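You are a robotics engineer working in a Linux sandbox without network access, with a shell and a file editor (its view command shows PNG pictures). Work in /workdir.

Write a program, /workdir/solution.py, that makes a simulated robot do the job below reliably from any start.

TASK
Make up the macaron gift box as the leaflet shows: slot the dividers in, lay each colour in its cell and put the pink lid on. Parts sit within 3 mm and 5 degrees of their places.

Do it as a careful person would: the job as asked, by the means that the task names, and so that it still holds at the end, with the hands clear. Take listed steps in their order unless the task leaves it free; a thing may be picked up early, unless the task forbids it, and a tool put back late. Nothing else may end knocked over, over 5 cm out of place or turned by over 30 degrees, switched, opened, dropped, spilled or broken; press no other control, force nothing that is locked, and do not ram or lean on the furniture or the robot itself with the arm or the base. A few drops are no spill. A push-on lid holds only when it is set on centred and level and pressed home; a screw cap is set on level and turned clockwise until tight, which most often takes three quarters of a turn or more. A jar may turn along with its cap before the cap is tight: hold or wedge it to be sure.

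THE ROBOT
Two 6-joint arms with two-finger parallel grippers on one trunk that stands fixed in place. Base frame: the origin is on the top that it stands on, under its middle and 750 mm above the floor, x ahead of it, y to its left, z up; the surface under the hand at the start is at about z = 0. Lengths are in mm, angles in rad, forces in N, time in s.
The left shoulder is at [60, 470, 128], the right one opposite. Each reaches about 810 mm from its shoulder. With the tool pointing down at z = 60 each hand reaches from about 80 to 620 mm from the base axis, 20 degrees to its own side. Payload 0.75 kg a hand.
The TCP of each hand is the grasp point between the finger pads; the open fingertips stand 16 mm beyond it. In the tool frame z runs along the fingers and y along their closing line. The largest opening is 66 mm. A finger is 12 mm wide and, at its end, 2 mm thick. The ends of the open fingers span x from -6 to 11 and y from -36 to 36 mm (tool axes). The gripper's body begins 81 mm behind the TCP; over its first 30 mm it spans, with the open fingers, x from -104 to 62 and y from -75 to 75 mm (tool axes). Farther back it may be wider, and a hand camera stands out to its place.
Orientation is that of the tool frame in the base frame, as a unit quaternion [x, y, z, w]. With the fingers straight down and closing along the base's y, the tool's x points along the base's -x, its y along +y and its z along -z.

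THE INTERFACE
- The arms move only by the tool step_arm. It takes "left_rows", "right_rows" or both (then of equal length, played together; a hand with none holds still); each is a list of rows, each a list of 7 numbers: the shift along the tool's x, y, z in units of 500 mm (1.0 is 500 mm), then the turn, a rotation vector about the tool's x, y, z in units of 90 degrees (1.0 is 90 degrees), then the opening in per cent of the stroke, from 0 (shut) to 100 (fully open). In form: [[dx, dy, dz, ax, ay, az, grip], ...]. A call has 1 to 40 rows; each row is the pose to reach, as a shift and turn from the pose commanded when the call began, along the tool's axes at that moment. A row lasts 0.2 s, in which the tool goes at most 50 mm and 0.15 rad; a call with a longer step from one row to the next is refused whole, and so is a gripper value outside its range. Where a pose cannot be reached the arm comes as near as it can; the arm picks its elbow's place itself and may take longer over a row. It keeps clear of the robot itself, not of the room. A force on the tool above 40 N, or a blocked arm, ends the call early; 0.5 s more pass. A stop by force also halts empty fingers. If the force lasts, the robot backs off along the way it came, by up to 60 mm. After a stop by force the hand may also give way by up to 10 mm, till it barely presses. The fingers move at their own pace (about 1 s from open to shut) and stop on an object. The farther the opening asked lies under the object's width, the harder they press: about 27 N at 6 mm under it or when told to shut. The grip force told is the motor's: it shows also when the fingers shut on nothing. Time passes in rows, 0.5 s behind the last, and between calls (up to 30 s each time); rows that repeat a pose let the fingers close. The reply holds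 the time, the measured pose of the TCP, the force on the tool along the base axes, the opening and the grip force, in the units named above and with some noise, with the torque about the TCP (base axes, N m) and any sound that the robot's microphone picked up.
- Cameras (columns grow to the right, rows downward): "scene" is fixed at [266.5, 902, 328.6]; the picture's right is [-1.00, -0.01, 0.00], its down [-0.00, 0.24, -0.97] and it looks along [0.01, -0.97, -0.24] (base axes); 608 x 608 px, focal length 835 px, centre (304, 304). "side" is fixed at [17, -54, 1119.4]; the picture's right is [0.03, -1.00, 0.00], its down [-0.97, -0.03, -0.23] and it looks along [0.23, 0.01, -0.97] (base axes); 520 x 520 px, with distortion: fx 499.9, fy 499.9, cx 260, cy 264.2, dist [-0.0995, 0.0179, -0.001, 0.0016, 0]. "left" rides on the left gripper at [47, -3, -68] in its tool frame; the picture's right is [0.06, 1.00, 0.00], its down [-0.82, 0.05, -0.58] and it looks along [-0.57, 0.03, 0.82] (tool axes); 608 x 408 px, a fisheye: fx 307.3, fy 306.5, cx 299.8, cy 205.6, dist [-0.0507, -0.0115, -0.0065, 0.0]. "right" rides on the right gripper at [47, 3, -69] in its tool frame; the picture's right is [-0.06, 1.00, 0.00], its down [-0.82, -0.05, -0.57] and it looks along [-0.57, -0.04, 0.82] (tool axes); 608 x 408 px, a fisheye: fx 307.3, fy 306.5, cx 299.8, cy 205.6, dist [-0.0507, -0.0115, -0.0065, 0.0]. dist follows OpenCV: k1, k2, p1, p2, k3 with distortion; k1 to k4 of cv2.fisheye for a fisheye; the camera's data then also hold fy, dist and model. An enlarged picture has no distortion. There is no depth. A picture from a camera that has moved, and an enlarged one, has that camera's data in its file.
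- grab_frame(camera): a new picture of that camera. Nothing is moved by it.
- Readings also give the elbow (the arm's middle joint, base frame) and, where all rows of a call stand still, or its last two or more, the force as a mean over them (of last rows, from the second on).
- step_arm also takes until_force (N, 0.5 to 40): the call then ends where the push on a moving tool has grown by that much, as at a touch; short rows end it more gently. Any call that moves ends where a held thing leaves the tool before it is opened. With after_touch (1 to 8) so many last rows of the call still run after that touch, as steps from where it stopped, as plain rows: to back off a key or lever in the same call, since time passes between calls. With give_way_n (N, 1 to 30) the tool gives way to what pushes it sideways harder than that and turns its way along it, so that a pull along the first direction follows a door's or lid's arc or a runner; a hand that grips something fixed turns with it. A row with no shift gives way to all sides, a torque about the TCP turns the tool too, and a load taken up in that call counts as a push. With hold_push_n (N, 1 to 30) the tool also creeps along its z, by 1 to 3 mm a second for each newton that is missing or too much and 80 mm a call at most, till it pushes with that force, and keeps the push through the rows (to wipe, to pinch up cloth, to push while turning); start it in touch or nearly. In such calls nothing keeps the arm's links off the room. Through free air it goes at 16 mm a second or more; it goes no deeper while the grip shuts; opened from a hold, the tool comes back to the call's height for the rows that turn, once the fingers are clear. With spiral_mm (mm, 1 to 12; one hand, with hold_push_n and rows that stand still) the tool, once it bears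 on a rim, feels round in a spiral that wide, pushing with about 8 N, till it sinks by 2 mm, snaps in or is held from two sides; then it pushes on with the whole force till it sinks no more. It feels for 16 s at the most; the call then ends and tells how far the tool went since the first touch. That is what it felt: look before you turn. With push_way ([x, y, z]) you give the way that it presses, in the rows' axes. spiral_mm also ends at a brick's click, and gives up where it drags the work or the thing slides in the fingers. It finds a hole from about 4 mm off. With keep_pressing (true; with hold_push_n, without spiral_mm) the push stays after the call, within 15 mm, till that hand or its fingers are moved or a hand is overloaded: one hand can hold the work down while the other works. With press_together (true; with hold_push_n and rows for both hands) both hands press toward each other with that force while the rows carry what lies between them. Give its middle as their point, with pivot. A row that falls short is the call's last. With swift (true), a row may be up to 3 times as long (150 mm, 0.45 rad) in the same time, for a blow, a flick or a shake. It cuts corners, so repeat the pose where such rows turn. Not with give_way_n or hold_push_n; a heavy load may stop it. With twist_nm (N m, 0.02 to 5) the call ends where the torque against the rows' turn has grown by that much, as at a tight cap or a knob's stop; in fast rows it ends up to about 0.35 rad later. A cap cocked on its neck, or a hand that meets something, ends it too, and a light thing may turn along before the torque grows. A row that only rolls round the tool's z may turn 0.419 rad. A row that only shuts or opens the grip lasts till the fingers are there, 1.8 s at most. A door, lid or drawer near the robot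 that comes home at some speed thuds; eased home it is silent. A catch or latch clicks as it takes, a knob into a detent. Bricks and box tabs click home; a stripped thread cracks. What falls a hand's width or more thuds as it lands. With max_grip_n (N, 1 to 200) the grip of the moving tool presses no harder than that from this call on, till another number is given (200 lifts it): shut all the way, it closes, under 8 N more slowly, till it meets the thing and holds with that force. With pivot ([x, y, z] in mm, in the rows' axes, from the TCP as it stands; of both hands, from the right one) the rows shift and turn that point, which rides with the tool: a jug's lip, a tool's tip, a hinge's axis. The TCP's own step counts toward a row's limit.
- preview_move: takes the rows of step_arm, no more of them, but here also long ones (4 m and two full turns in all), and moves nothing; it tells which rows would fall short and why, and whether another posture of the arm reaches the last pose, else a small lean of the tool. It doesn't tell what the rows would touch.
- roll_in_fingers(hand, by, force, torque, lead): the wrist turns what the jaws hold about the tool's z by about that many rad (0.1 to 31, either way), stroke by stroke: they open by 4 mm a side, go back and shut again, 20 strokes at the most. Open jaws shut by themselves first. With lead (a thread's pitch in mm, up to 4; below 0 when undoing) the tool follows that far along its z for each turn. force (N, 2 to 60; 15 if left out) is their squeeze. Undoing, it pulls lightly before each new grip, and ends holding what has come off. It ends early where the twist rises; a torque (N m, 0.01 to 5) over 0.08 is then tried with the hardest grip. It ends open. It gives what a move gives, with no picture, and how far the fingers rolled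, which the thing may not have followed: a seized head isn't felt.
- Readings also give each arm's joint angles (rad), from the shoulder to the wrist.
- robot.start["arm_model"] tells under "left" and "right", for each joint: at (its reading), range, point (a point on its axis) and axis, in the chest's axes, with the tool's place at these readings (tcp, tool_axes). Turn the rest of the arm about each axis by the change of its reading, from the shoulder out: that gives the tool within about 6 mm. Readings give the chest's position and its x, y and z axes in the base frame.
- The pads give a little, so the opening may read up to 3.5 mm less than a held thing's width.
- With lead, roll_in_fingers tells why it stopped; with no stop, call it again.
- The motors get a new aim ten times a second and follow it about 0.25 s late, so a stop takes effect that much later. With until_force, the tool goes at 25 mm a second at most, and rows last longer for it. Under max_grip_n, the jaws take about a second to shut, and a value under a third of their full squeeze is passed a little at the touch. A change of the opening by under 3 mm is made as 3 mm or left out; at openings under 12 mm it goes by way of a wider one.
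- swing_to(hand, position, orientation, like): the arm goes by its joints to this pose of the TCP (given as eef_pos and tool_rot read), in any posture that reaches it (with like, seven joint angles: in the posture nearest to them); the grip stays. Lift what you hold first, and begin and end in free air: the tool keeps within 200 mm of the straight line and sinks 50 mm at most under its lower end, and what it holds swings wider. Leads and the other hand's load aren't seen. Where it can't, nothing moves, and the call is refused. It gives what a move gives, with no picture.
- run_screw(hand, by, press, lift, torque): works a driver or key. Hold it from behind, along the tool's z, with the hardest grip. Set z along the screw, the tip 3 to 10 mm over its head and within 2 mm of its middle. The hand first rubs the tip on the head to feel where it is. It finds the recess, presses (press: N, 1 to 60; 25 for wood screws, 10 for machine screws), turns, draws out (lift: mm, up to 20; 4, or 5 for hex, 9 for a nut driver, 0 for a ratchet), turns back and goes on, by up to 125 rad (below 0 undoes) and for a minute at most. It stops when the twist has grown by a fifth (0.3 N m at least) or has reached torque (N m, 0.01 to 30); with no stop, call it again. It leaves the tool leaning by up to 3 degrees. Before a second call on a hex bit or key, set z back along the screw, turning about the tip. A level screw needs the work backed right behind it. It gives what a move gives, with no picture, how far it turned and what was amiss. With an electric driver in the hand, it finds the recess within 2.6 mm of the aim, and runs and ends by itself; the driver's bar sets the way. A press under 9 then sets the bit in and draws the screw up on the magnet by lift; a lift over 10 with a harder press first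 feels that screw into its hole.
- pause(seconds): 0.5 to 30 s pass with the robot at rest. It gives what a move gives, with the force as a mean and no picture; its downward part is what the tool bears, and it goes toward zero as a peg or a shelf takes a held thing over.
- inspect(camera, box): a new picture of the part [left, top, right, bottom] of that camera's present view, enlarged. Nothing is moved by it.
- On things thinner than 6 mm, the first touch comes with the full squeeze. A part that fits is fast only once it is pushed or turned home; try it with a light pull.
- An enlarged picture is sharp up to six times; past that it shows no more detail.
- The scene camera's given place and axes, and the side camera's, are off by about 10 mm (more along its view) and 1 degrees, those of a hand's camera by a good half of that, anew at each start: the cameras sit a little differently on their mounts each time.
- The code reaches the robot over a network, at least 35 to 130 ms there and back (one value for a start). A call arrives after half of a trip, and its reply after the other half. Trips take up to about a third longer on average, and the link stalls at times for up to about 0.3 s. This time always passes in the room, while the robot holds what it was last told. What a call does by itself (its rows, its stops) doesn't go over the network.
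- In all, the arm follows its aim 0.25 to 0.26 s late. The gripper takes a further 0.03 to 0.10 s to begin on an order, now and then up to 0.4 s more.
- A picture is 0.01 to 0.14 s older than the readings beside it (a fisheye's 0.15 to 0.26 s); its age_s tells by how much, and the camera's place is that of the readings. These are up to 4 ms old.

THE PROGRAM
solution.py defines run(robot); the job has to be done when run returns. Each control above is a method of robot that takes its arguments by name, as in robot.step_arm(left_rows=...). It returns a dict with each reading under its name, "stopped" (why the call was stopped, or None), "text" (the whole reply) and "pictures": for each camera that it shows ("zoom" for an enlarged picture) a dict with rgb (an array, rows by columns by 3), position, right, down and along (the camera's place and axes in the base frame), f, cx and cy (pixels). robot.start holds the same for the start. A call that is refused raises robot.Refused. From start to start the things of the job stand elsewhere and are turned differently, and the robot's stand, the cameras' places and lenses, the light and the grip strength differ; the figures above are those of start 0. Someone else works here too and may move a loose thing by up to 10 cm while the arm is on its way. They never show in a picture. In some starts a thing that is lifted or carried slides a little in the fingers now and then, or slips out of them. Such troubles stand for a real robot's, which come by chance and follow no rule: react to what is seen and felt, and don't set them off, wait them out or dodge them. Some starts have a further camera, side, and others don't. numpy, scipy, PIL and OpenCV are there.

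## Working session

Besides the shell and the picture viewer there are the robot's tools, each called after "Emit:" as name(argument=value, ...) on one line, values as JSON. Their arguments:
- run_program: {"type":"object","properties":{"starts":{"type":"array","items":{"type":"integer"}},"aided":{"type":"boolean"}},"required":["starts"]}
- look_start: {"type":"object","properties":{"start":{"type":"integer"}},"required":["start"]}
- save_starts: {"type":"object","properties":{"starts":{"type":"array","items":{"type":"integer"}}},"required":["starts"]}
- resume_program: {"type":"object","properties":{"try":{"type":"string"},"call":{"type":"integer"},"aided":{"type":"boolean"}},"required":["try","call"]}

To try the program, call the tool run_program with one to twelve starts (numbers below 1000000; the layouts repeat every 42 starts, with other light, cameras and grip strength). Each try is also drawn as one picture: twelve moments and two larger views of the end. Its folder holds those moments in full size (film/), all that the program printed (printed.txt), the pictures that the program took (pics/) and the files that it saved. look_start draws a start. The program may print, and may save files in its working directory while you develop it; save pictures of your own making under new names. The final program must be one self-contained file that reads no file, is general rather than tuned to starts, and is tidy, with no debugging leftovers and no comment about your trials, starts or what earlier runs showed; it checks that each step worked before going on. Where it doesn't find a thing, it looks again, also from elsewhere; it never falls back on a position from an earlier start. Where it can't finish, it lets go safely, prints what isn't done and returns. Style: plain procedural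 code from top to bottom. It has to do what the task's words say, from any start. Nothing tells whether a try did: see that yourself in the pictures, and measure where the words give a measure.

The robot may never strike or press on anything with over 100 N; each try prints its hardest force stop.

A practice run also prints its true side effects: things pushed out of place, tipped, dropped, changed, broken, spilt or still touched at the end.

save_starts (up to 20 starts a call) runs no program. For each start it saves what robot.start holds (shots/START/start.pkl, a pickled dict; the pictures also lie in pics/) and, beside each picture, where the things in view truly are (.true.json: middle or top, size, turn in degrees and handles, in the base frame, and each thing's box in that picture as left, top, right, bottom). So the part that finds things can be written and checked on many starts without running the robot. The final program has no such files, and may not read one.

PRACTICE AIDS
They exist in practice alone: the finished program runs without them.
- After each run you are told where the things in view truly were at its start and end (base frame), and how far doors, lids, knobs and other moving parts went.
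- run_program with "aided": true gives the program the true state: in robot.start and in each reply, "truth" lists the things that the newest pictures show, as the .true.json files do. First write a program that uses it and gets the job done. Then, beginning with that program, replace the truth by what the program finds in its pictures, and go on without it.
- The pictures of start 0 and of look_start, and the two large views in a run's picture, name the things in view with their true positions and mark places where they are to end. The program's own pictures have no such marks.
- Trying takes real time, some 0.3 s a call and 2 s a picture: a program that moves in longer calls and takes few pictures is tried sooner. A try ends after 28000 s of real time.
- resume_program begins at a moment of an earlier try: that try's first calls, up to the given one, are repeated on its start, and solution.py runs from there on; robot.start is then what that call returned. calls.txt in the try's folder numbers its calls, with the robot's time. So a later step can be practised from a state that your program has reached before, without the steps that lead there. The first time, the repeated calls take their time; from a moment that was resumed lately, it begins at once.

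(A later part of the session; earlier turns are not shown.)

View /workdir/tmp/a.png

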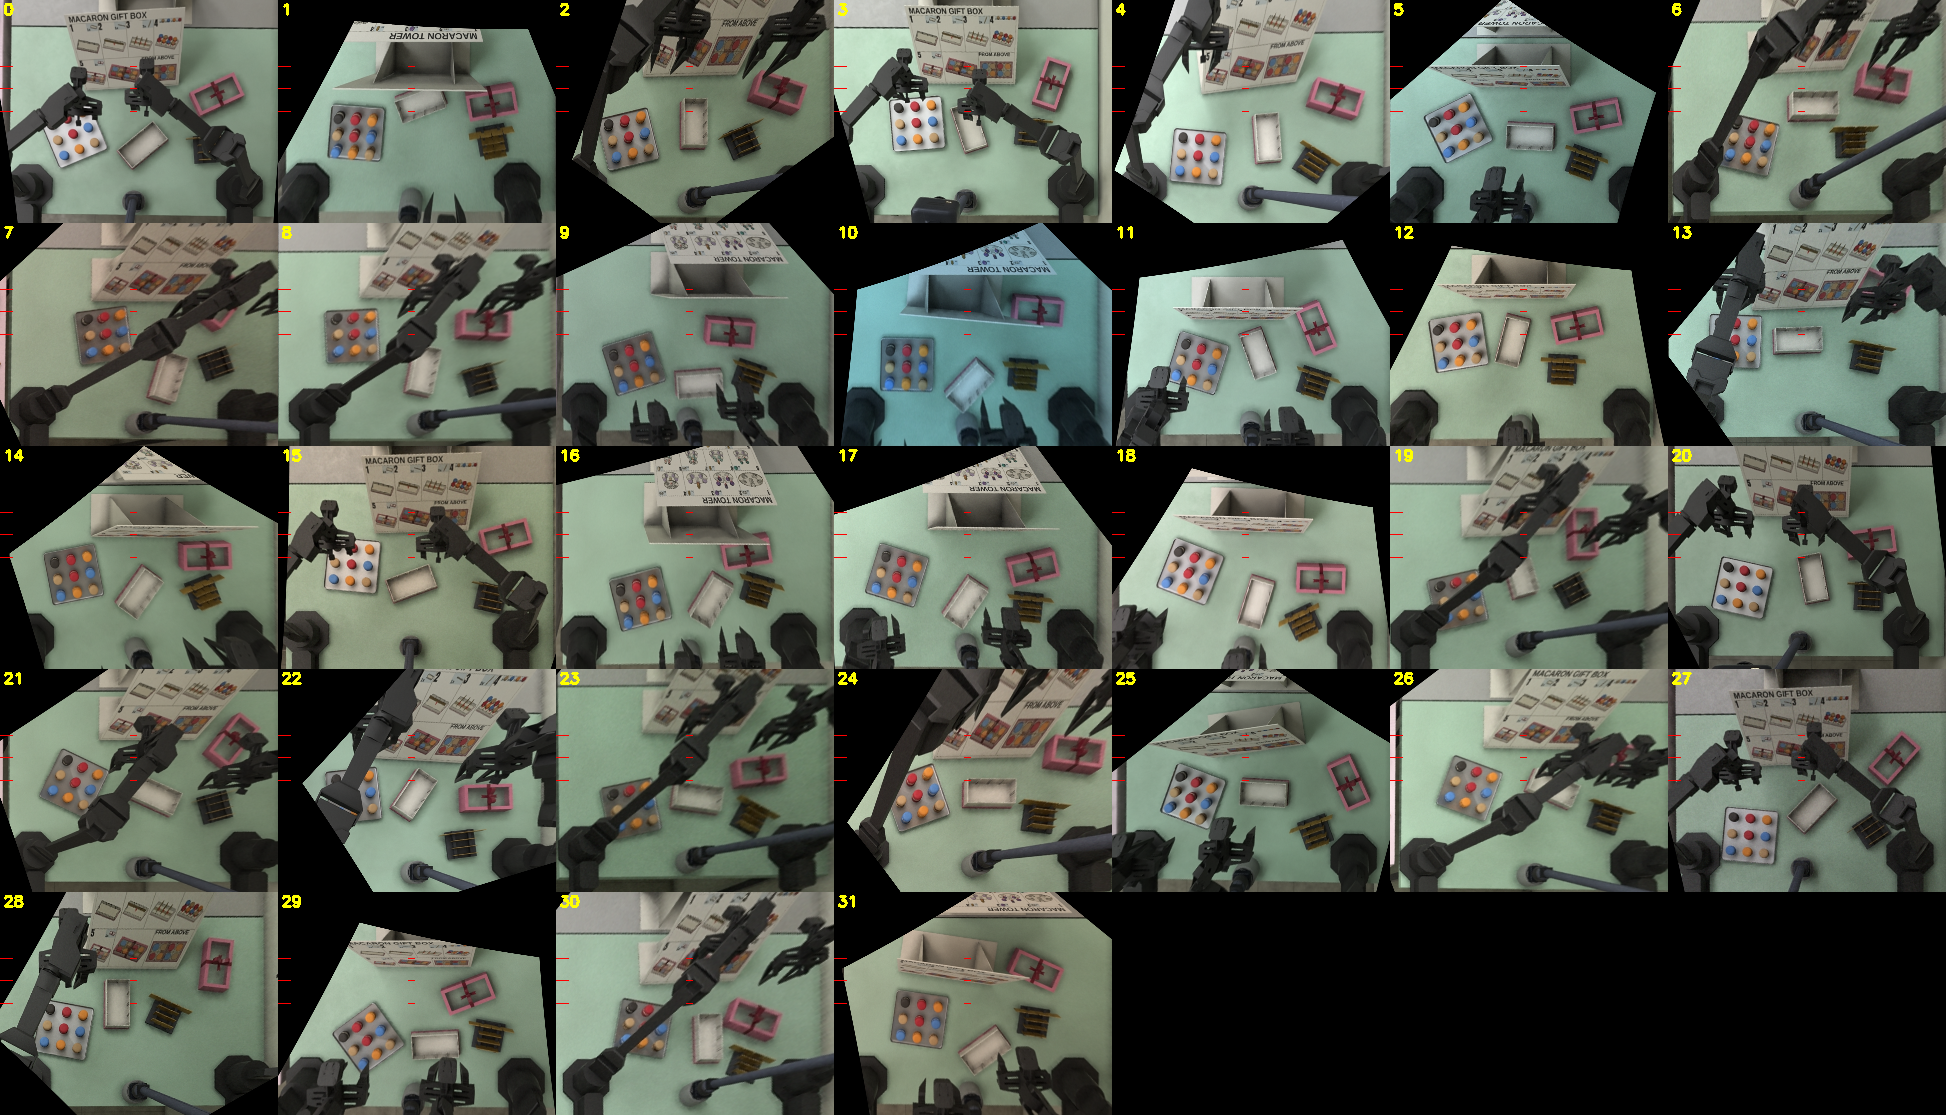

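```bash
mkdir -p /workdir/src; cd /workdir; cat > src/a_geometry.py <<'E'
"""Makes up the macaron gift box: first the dividers, then the macarons, then the lid.

The hand cameras find the things by fitting solid models to the colour edges in their pictures,
and the same fits calibrate the arms. The right hand sets the dividers and the lid while the left
camera watches from the side. The left hand lays the macarons.

Lengths are in mm and angles in rad. A pose is a 4 x 4 matrix. The pose of a thing is that of the
middle of its foot, with x along its long side and z up.
"""
import cv2
import numpy as np
from scipy.optimize import least_squares
from scipy.spatial import ConvexHull
from scipy.spatial.transform import Rotation

HANDS = ('left', 'right')
TABLE, OTHER, SLATE, CARD, PINK, WINE, GOLD, BLUE, BEIGE, RED, ORANGE, FINGER = range(12)

# The leaflet's plan: the middle of each cell in the box, and the colour that goes there.
PLAN = {(-75, 25): BLUE, (-25, 25): BEIGE, (25, 25): RED, (75, 25): ORANGE,
        (-75, -25): RED, (-25, -25): ORANGE, (25, -25): BLUE, (75, -25): BEIGE}
FLOOR, RIM, PLINTH = 3, 26, 5.5
DIVIDER_HEIGHT, MACARON_HEIGHT, LID_HEIGHT = 23, 26, 31
FULL_GAP = 66
FINGERTIP = (3, 0, 16)

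# Each material's chroma (log R/G, log B/G) against the table: two ends of a line and a tolerance.
TINTS = {TABLE: ((-0.03, -0.05), (0.02, 0.02), 0.06), SLATE: ((0.04, 0.09), (0.15, 0.2), 0.07),
         CARD: ((0.14, 0.0), (0.21, 0.12), 0.07), PINK: ((0.42, 0.1), (0.75, 0.3), 0.13),
         WINE: ((0.55, 0.12), (1.3, 0.36), 0.17), GOLD: ((0.28, -0.25), (0.5, -1.2), 0.13),
         BLUE: ((-0.15, 0.4), (-0.45, 0.65), 0.12), BEIGE: ((0.3, -0.14), (0.42, -0.33), 0.08),
         RED: ((0.95, 0.15), (1.6, 0.3), 0.16), ORANGE: ((0.52, -0.55), (0.85, -1.1), 0.13)}

arms = {}
things = {}
sightings = []


# ---------------------------------------------------------------- poses

def frame(position=(0, 0, 0), turn=(0, 0, 0)):
    pose = np.eye(4)
    pose[:3, :3] = cv2.Rodrigues(np.array(turn, float))[0]
    pose[:3, 3] = position
    return pose


def inverse(pose):
    back = np.eye(4)
    back[:3, :3] = pose[:3, :3].T
    back[:3, 3] = -pose[:3, :3].T @ pose[:3, 3]
    return back


def apply(pose, points):
    return np.asarray(points, float) @ pose[:3, :3].T + pose[:3, 3]


def twist(pose):
    """The shift and the rotation vector of a pose, as six numbers."""
    return np.r_[pose[:3, 3], Rotation.from_matrix(pose[:3, :3]).as_rotvec()]


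def difference(pose, target):
    """The shift and the turn, in base axes, that take a pose to a target."""
    return np.r_[target[:3, 3] - pose[:3, 3], twist(target @ inverse(pose))[3:]]


def wrap(angle):
    return (angle + np.pi) % (2 * np.pi) - np.pi


def heading_of(pose):
    return np.arctan2(pose[1, 0], pose[0, 0])


def upright(position, heading):
    return frame(position, (0, 0, heading))


def raised(pose, height):
    return frame((0, 0, height)) @ pose


def pointing(position, heading, lean=0):
    """The tool pose with the fingertips at a position and the camera facing along a heading."""
    return upright(position, heading) @ frame(turn=(0, np.pi - lean, 0)) @ inverse(frame(FINGERTIP))

E
cat > src/b_models.py <<'E'

# ---------------------------------------------------------------- solid models

def solid(corners, material, outlined=True):
    """A convex solid. The edges of an outlined one are looked for in the pictures."""
    corners = np.array(corners, float)
    hull = ConvexHull(corners)
    edges = [corners[np.intersect1d(hull.simplices[face], hull.simplices[other])]
             for face, others in enumerate(hull.neighbors) for other in others
             if outlined and other > face and hull.equations[face, :3] @ hull.equations[other, :3] < 0.9999]
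    return dict(corners=corners, planes=np.unique(hull.equations.round(5), axis=0), edges=edges, material=material)


def prism(outline, axis, ends, material):
    return solid([np.insert(np.array(point, float), axis, end) for point in outline for end in ends], material)


def block(xs, ys, zs, material, outlined=True):
    return solid([(x, y, z) for x in xs for y in ys for z in zs], material, outlined)


def shape_of(solids):
    most = max(len(part['planes']) for part in solids)
    corners = np.concatenate([part['corners'] for part in solids])
    centre = (corners.min(0) + corners.max(0)) / 2
    return dict(planes=np.array([np.resize(part['planes'], (most, 4)) for part in solids], np.float32),
                materials=np.array([part['material'] for part in solids]),
                edges=np.reshape([edge for part in solids for edge in part['edges']], (-1, 2, 3)),
                centre=centre, radius=np.linalg.norm(corners - centre, axis=1).max())


def box_shape():
    solids = [block((-101, 101), (-51, 51), (0, FLOOR), CARD, False)]
    for side in (-1, 1):
        for axis, across, along in ((0, 52, 102), (1, 102, 52)):
            wall = [(across - 3, 0), (across, 0), (across, RIM - 2.5), (across - 1.5, RIM), (across - 3, RIM)]
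            solids.append(prism(np.multiply(wall, (side, 1)), axis, (1.5 - along, along - 1.5), CARD))
        solids.append(block((-105.7, 105.7), (side * 52, side * 55.7), (0, PLINTH), WINE))
        solids.append(block((side * 102, side * 105.7), (-52, 52), (0, PLINTH), WINE))
    return shape_of(solids)


def rack_shape():
    rails = [block((side * 30, side * 42), (-62, 62), (7.2, 16), SLATE) for side in (-1, 1)]
    return shape_of([block((-65, 65), (-62, 62), (0, 7.2), SLATE)] + rails)


def divider_shape(half, slots, slots_up):
    """A strip with slots that open toward one of its long edges."""
    closed, bottom, neck, mouth = (0, 11.25, 20, 23) if slots_up else (23, 11.75, 3, 0)
    solids = [block((slot - 1.4, slot + 1.4), (-1, 1), (closed, bottom), GOLD) for slot in slots]
    bounds = [-half] + slots + [half]
    for start, end in zip(bounds, bounds[1:]):
        outline = []
        for bound, inward in ((start, 1), (end, -1)):
            inset = inward if bound in slots else 0
            outline += [(bound + 1.4 * inset, closed), (bound + 1.4 * inset, neck), (bound + 3.2 * inset, mouth)]
        solids.append(prism(outline, 1, (-1, 1), GOLD))
    return shape_of(solids)


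def macaron_shape(colour):
    profile = ((12, 0), (17, 1.5), (19.6, 5), (19.6, 21), (17, 24.5), (12, 26))
    turns = np.linspace(0, 2 * np.pi, 20, endpoint=False)
    return shape_of([solid([(radius * np.cos(turn), radius * np.sin(turn), height)
                            for radius, height in profile for turn in turns], colour)])


def lid_shape():
    top = (LID_HEIGHT - 1, LID_HEIGHT)
    solids = [block((-8, 8), (-55.7, 55.7), top, WINE), block((-8, 8), (-36, 36), (LID_HEIGHT, 53), OTHER, False),
              block((-91.8, 91.8), (-41.75, 41.75), (top[0] - 0.2, top[0]), OTHER, False)]
    for side in (-1, 1):
        for end in (-1, 1):
            solids.append(block((end * 8, end * 105.7), (side * 52.7, side * 55.7), (0, LID_HEIGHT), PINK))
            solids.append(block((end * 8, end * 105.7), (side * 41.75, side * 52.7), top, PINK))
        solids.append(block((side * 102.7, side * 105.7), (-52.7, 52.7), (0, LID_HEIGHT), PINK))
        solids.append(block((side * 91.8, side * 102.7), (-41.75, 41.75), top, PINK))
        solids.append(block((-8, 8), (side * 52.7, side * 55.7), (0, LID_HEIGHT), WINE))
    return shape_of(solids)


def finger_shape(side, X0=-2., X1=8., T0=1.7, A=.34, B=.21, C=.32, LEAN=.09, Z=16.):
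    """A finger in the tool's axes, with the face of its pad at y = 0."""
    tip = [(x, side * y, Z) for x in (X0, X1) for y in (0, T0)]
    neck = [(x, side * (y + LEAN * 32), Z - 32) for x in (X0 - A * 32, X1 + B * 32) for y in (0, T0 + C * 32)]
    end = solid(tip + neck, FINGER)
    end['edges'] = [edge for edge in end['edges'] if edge[:, 2].max() > Z - 1]
    knuckle = [(x, side * y, z) for x, y, z in ((-45, 5, -55), (18, 6, -55), (18, 36, -30), (18, 42, -55), (-45, 42, -55))]
    return shape_of([end, solid(neck + knuckle, FINGER, False)])


def hand_shape():
    return shape_of([block((-104, 20), (-75, 75), (-200, -60), FINGER, False)])


def add_thing(name, shape, pose, on=None):
    things[name] = dict(shape=shape, pose=pose, on=on, touches=0)


def place(name, pose):
    """Notes a new pose of a thing. What is in it, on it or held by it goes along."""
    change = pose @ inverse(things[name]['pose'])
    things[name]['pose'] = frame(pose[:3, 3], twist(pose)[3:])
    for other, thing in things.items():
        if thing['on'] == name:
            place(other, change @ thing['pose'])


def family(name):
    """A thing and all that goes along with it."""
    return [name] + [member for other in things if things[other]['on'] == name for member in family(other)]

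E
cat > src/c_vision.py <<'E'

# ---------------------------------------------------------------- cameras and colours

def camera_pose(picture):
    axes = np.transpose([picture['right'], picture['down'], picture['along']])
    return frame(picture['position'], Rotation.from_matrix(axes).as_rotvec())


def fisheye_radius(view, angle):
    return angle * np.polyval(list(view['dist'][::-1]) + [1], angle * angle)


def project(view, points):
    """The pixels of points that are given in the camera's axes."""
    x, y, z = np.atleast_2d(points).T
    if view.get('model') == 'fisheye':
        radius = np.hypot(x, y) + 1e-9
        scale = fisheye_radius(view, np.minimum(np.arctan2(radius, z), 1.45)) / radius
    else:
        scale = 1 / np.maximum(z, 1e-3)
    return np.c_[view['f'] * x * scale + view['cx'], view.get('fy', view['f']) * y * scale + view['cy']]


def rays(view, pixels):
    x, y = ((pixels - (view['cx'], view['cy'])) / (view['f'], view.get('fy', view['f']))).T
    radius = np.hypot(x, y) + 1e-9
    if view.get('model') == 'fisheye':
        angles = np.linspace(0, 1.45, 600)
        angle = np.interp(radius, fisheye_radius(view, angles), angles)
    else:
        angle = np.arctan(radius)
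    return np.c_[np.sin(angle) * x / radius, np.sin(angle) * y / radius, np.cos(angle)]


def in_picture(view, pixels):
    height, width = view['rgb'].shape[:2]
    inside = np.all((pixels > 4) & (pixels < (width - 5, height - 5)), 1)
    if view.get('model') == 'fisheye':
        inside &= np.linalg.norm(pixels - (width / 2, height / 2), axis=1) < width / 2 - 8
    return inside


def chroma(colours):
    logs = np.log(np.maximum(colours, 0) + 0.02)
    return np.stack([logs[..., 0] - logs[..., 1], logs[..., 2] - logs[..., 1]], -1)


def table_colour(pictures):
    """The table's colour in a camera: the greenest of the colours that fill much of its pictures."""
    colours = np.concatenate([cv2.GaussianBlur(picture['rgb'].astype(np.float32), (0, 0), 1)[::2, ::2].reshape(-1, 3)
                              for picture in pictures])
    colours = colours[(colours[:, 1] > 60) & (colours.max(1) < 250)]
    tints = chroma(colours)
    counts, reds, blues = np.histogram2d(*tints.T, bins=80, range=[(-0.8, 0.8)] * 2)
    counts = cv2.GaussianBlur(counts, (0, 0), 1)
    peaks = np.argwhere((counts >= cv2.dilate(counts, np.ones((5, 5)))) & (counts > 0.2 * counts.max()))
    row, column = min(peaks, key=lambda peak: 2 * peak[0] + peak[1])
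    centre = np.array([reds[row], blues[column]]) + 0.01
    for _ in range(3):
        near = np.linalg.norm(tints - centre, axis=1) < 0.05
        centre = tints[near].mean(0)
    return (np.exp([centre[0], 0, centre[1]]) * np.median(colours[near, 1])).astype(np.float32)


def likeness(colours, material):
    """How well colours, given as shares of the table's colour, suit a material: from 0 to 1."""
    light = colours[..., 1] + 0.3 * colours[..., 0]
    if material == FINGER:
        return np.clip((0.65 - light) / 0.2, 0, 1)
    if material == OTHER:
        return np.zeros(light.shape)
    start, end, tolerance = (np.array(part) for part in TINTS[material])
    tints = chroma(colours) - start
    share = np.clip(tints @ (end - start) / np.sum((end - start) ** 2), 0, 1)
    miss = np.sum((tints - share[..., None] * (end - start)) ** 2, -1) / tolerance ** 2
    darkest = 0.25 if material in (TABLE, CARD) else 0.1
    return np.exp(-0.5 * miss) * np.clip((light - darkest) / 0.12, 0, 1)


# ---------------------------------------------------------------- fitting models to pictures

def cast(scene, directions):
    """What rays from the camera meet: its distance, material, index in the scene, and whether it faces up."""
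    count = len(directions)
    depth, material = np.full(count, np.inf), np.full(count, TABLE)
    owner, lit = np.full(count, -1), np.ones(count, bool)
    for index, (shape, pose) in enumerate(scene):
        centre = apply(pose, shape['centre'])
        outside = centre @ centre - shape['radius'] ** 2
        near = np.flatnonzero(directions @ centre > (np.sqrt(outside) if outside > 0 else -np.inf))
        if not len(near):
            continue
        back, planes = inverse(pose).astype(np.float32), shape['planes']
        slope = planes[..., :3] @ (back[:3, :3] @ directions[near].T.astype(np.float32))
        slope[np.abs(slope) < 1e-7] = 1e-7
        crossing = -(planes[..., :3] @ back[:3, 3] + planes[..., 3])[..., None] / slope
        entries = np.where(slope < 0, crossing, -np.inf)
        enter = entries.max(1)
        enter[(enter > np.where(slope > 0, crossing, np.inf).min(1)) | (enter < 0)] = np.inf
        hit = np.flatnonzero(enter.min(0) < depth[near])
        first, ray = enter[:, hit].argmin(0), near[hit]
        depth[ray], material[ray], owner[ray] = enter[first, hit], shape['materials'][first], index
        lit[ray] = planes[first, entries[first, :, hit].argmax(1), 2] > 0.9
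    return depth, material, owner, lit


def pick(samples, chosen):
    return {key: values[chosen] for key, values in samples.items()}


def expected_edges(view, scene, members, edges, pose):
    """Points along the edges where the picture should change from one material to another.

    The edges belong to the first so many members of the scene and are given in the frame pose.
    """
    ways = edges[:, 1] - edges[:, 0]
    probes = edges[:, :1] + ways[:, None] * np.linspace(0, 1, 5)[:, None]
    paths = project(view, apply(pose, probes.reshape(-1, 3))).reshape(len(edges), -1, 2)
    lengths = np.minimum(np.linalg.norm(np.diff(paths, axis=1), axis=2).sum(1), 1500) + 1e-6
    marks = np.arange(2, lengths.sum(), 4.0)
    which = np.searchsorted(np.cumsum(lengths), marks)
    points = edges[which, 1] - ways[which] * ((np.cumsum(lengths)[which] - marks) / lengths[which])[:, None]
    seen = apply(pose, points)
    pixels = project(view, seen)
    tangents = project(view, apply(pose, points + 1e-3 * ways[which])) - pixels
    normals = tangents[:, ::-1] * (-1, 1) / (np.linalg.norm(tangents, axis=1, keepdims=True) + 1e-12)
    samples = pick(dict(points=points, seen=seen, pixels=pixels, normals=normals),
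                   (seen[:, 2] > 5) & in_picture(view, pixels))
    distances = np.linalg.norm(samples['seen'], axis=1)
    samples = pick(samples, cast(scene, samples['seen'] / distances[:, None])[0] > distances - 0.3)
    across = samples['pixels'][:, None] + np.array([[-2], [-0.15], [0.15], [2]]) * samples['normals'][:, None]
    _, sides, owner, lit = (part.reshape(-1, 4) for part in cast(scene, rays(view, across.reshape(-1, 2))))
    own = (owner >= 0) & (owner < members)
    plain = (sides[:, 0] == sides[:, 1]) & (sides[:, 2] == sides[:, 3])
    crease = (sides == PINK).all(1) & (lit[:, 0] == lit[:, 1]) & (lit[:, 1] != lit[:, 2]) & (lit[:, 2] == lit[:, 3])
    samples.update(sides=sides[:, 1:3], own=own[:, 1:3] & (sides[:, 1:3] != OTHER), lit=lit[:, 2])
    return pick(samples, plain & ((sides[:, 1] != sides[:, 2]) | crease) & samples['own'].any(1))


def find_edges(view, samples, reach):
    """How far along its normal each expected edge lies in the picture, and how clear it is there."""
    steps = np.arange(-2 * reach - 9, 2 * reach + 10) / 2
    middle = np.arange(9, len(steps) - 9)
    offsets, scores = np.zeros((2, len(samples['pixels'])))
    for pair in np.unique(samples['sides'], axis=0):
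        chosen = np.all(samples['sides'] == pair, 1)
        group, rows = pick(samples, chosen), np.arange(chosen.sum())
        spots = group['pixels'][:, None] + steps[:, None] * group['normals'][:, None]
        aside = group['normals'][:, None, ::-1] * (1.5, -1.5)
        colours = np.maximum(sum(cv2.remap(view['image'], (spots + way * aside).astype(np.float32), None,
                                           cv2.INTER_CUBIC) for way in (-1, 0, 1)) / 3, 0)
        flanks = [sum(colours[:, middle + way * step] for step in (3, 4, 5)) / 3 for way in (-1, 1)]
        by_light = pair[0] == pair[1] or FINGER in pair
        if by_light:
            rising = np.where(group['lit'] if pair[0] == pair[1] else np.full(len(rows), pair[0] == FINGER), 1, -1)
            contrast = rising[:, None] * np.log((flanks[1].sum(2) + 0.1) / (flanks[0].sum(2) + 0.1)) / 0.4
        else:
            contrast = np.linalg.norm(chroma(flanks[1]) - chroma(flanks[0]), axis=2)
            contrast /= 0.15 if pair.max() in (SLATE, CARD, BEIGE) else 0.3
        suit = np.tanh(np.maximum(contrast, 0))
        for side in (0, 1):
            unlike = np.where(group['own'][:, side, None], 0, 0.6 * (1 - likeness(flanks[side], pair[1 - side])))
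            suit = suit * np.sqrt(np.maximum(likeness(flanks[side], pair[side]), unlike))
        best = np.argmax(suit * (1 - 0.3 * (steps[middle] / (reach + 1)) ** 2), 1)
        if by_light:
            weights = np.outer(rising, (1, 1, 1))
        else:
            dull, vivid = (flanks[side][rows, best] for side in np.argsort(pair))
            weights = vivid - dull * (np.sum(dull * vivid, 1) / (np.sum(dull * dull, 1) + 1e-6))[:, None]
            weights *= np.sign(pair[1] - pair[0])
        signal = np.einsum('nsc,nc->ns', colours, weights)
        slope = np.zeros_like(signal)
        slope[:, 2:-2] = signal[:, 3:-1] + signal[:, 4:] - signal[:, 1:-3] - signal[:, :-4]
        window = middle[best][:, None] + np.arange(-5, 6)
        peak = window[rows, slope[rows[:, None], window].argmax(1)]
        before, top, after = (slope[rows, peak + way] for way in (-1, 0, 1))
        between = (after - before) / np.maximum(2 * (2 * top - before - after), 1e-9)
        offsets[chosen], scores[chosen] = steps[peak] + 0.5 * np.clip(between, -1, 1), suit[rows, best]
    return offsets, scores


def fit(view, name, slack, start=None):
    """Moves a thing's model until its edges lie on those in the picture.

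    The slack tells how far its pose may be off, along and about its own axes. Returns the pose and
    the share of the expected edges that were found there.
    """
    to_camera, back = inverse(view['pose']), inverse(things[name]['pose'])
    members = {other: back @ things[other]['pose'] for other in family(name)}
    edges = np.concatenate([apply(within, things[other]['shape']['edges']) for other, within in members.items()
                            if other == name or 'macaron' not in other])
    around = [(thing['shape'], to_camera @ thing['pose']) for other, thing in things.items() if other not in members]
    start = to_camera @ (things[name]['pose'] if start is None else start)
    slack, change = np.array(slack, float), np.zeros(6)
    reach = int(np.clip(1.5 * slack[:3].max() * view['f'] / np.linalg.norm(start[:3, 3]), 6, 28))
    nudges = np.diag([0.01] * 3 + [1e-4] * 3)

    def along_normals(change):
        seen = apply(start @ frame(change[:3], change[3:]), found['points'])
        return np.sum(project(view, seen) * found['normals'], 1)

    for sweep in range(14):
        pose = start @ frame(change[:3], change[3:])
        scene = [(things[other]['shape'], pose @ within) for other, within in members.items()] + around
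        samples = expected_edges(view, scene, len(members), edges, pose)
        offsets, scores = find_edges(view, samples, reach)
        found = pick(samples, scores > 0.4)
        if len(found['points']) < 10:
            return view['pose'] @ start, 0
        before = along_normals(change)
        goal = before + offsets[scores > 0.4]
        for step in range(6):
            now = along_normals(change)
            slopes = np.transpose([(along_normals(change + nudge) - now) / nudge.sum() for nudge in nudges])
            weighted = slopes.T / (max(0.25, reach / 2 * 0.7 ** step) ** 2 + (now - goal) ** 2) / 4
            change = change - np.linalg.solve(weighted @ slopes + np.diag(slack ** -2),
                                              weighted @ (now - goal) + change / slack ** 2)
        now = along_normals(change)
        moved = np.abs(now - before).max()
        if moved < 0.4 and reach == 2:
            break
        if moved < reach / 3 or sweep > 7:
            reach = max(2, reach // 2)
    share = np.sum(np.abs(now - goal) < 1.2) / max(len(scores), 25)
    TRACE(view, name, samples, scores, now - goal, share, change)  #dev
    return view['pose'] @ start @ frame(change[:3], change[3:]), share

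E
cat > dev/lib.py <<'E'
import sys,glob,pickle,time,types
import numpy as np, cv2
np.set_printoptions(precision=2,suppress=True,linewidth=200)
def source(): return ''.join(open(f).read() for f in sorted(glob.glob('/workdir/src/*.py')))
def draw(view,name,samples,scores,r,share,change,scale=1):
    im=cv2.resize(view['rgb'][...,::-1],None,fx=scale,fy=scale,interpolation=cv2.INTER_CUBIC).copy(); k=0
    for p,n,s in zip(samples['pixels'],samples['normals'],scores):
        q=(p+.5)*scale-.5
        if s>.4:
            e=r[k]; k+=1
            cv2.line(im,tuple((q*16).astype(int).tolist()),tuple(((q-n*e*scale*4)*16).astype(int).tolist()),(255,0,0) if abs(e)<1.2 else (0,0,255),1,cv2.LINE_AA,4)
        else: cv2.circle(im,tuple(q.round().astype(int).tolist()),1,(0,255,255),-1)
    cv2.putText(im,'%s %.2f n%d'%(name,share,len(scores)),(4,16),0,.55,(255,255,255),2)
    return im
def load(text=None):
    S=types.ModuleType('S'); S.traces=[]; S.TRACE=lambda *a:S.traces.append(a); S.NOTE=print
    exec(compile(text or source(),'sol','exec'),S.__dict__); return S
def sheet(ims,cols,out='/workdir/tmp/a.png',size=None):
    if size: ims=[cv2.resize(i,None,fx=size/i.shape[1],fy=size/i.shape[1],interpolation=cv2.INTER_AREA) for i in ims]
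    rows=[]
    for a in range(0,len(ims),cols):
        r=ims[a:a+cols]; h=max(i.shape[0] for i in r); rows.append(np.hstack([cv2.copyMakeBorder(i,0,h-i.shape[0],0,0,0) for i in r]))
    w=max(r.shape[1] for r in rows); cv2.imwrite(out,np.vstack([cv2.copyMakeBorder(r,0,0,0,w-r.shape[1],0) for r in rows]))
E
cat > tmp/f1.py <<'E'
import sys; sys.path.insert(0,'dev'); from lib import *
S=load()
def mount(st,h):
    m=st['arm_model'][h]; T=S.frame(np.array(m['tcp'])+[0,0,128],S.Rotation.from_matrix(np.array(m['tool_axes']).T).as_rotvec())
    return S.inverse(T)@S.camera_pose(st['pictures'][h])
def setup(gap,P={}):
    S.things.clear(); S.add_thing('hand',S.hand_shape(),np.eye(4))
    for s in(-1,1): S.add_thing(f'f{s}',S.finger_shape(s,**P),S.frame((0,s*gap/2,0)),'hand')
def view(p,M,white=None):
    v=dict(p); v['image']=p['rgb']/(S.table_colour([p]) if white is None else white); v['pose']=M; return v
def findmount(v):
    best=(None,0)
    for sh in((0,0),(8,0),(-8,0),(0,8),(0,-8),(8,8),(-8,-8),(8,-8),(-8,8)):
        r=S.fit(v,'hand',(8,8,8,.015,.015,.015),S.frame((sh[0],sh[1],0)))
        if r[1]>best[1]: best=r
        if best[1]>.8: break
    return best
if __name__=='__main__':
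    out=[]; t0=time.time()
    for i in range(32):
        st=pickle.load(open(f'shots/{i}/start.pkl','rb'))
        for h in S.HANDS:
            M=mount(st,h); setup(66); v=view(st['pictures'][h],M); T,sh=findmount(v); out.append((i,h,v,M,T,sh,66))
            print(round(sh,2),end=' ')
    print(time.time()-t0)
    print(np.array([S.twist(o[3]) for o in out if o[1]=='left']).std(0)*[1,1,1,1e3,1e3,1e3])
    D=np.array([np.r_[(S.inverse(o[4])@o[3])[:3,3]-o[3][:3,3],np.degrees(S.twist(S.inverse(o[4]))[3:])] for o in out]); print(D.mean(0),D.std(0))
    print(S.twist(S.inverse(out[1][3])@S.inverse(out[1][4])@out[1][3]))
    pickle.dump(out,open('tmp/fing.pkl','wb'))
    ims=[]
    L=pickle.load(open('runs/008_start1/log.pkl','rb')); P=[d['pictures']['right'] for d in L if 'right' in d.get('pictures',{})]
    for p,gap,o in((out[3][2],66,out[3]),(P[1],33,out[3]),(P[4],2,out[3]),(out[0][2],66,out[0])):
        setup(gap); M=S.inverse(o[4])@o[3]; sc=[(t['shape'],S.inverse(M)@t['pose']) for t in S.things.values()]
        px=np.mgrid[:408,:608][::-1].reshape(2,-1).T.astype(float); m=(S.cast(sc,S.rays(p,px))[2]>=0).reshape(408,608).astype(np.uint8)
        im=p['rgb'][...,::-1].copy(); im=(255*(im/255)**.6).astype(np.uint8); im[cv2.morphologyEx(m,cv2.MORPH_GRADIENT,np.ones((2,2)))>0]=(0,0,255); ims.append(im)
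    sheet(ims,2)
E
python3 tmp/f1.py
```

```text
1.0 0.98 0.98 0.92 0.99 0.99 0.98 0.98 1.0 0.95 0.98 0.96 1.0 0.96 1.0 0.96 1.0 0.92 0.99 0.9 0.97 0.95 0.95 0.97 0.99 0.96 0.92 0.94 0.97 0.92 0.98 0.98 1.0 0.86 0.94 0.99 1.0 0.99 0.99 0.88 1.0 1.0 0.95 0.98 1.0 0.98 1.0 0.95 0.97 0.96 0.97 0.97 0.94 1.0 0.94 0.98 0.95 0.93 0.99 0.98 0.97 0.99 0.99 0.97 11.772319555282593
[0.4  0.22 0.24 0.88 1.03 0.95]
[-1.58 -0.36  0.46 -0.07 -0.26 -0.02] [5.13 2.85 5.38 0.35 0.31 0.35]
[ 3.04 -0.55 10.46 -0.   -0.01  0.  ]
```

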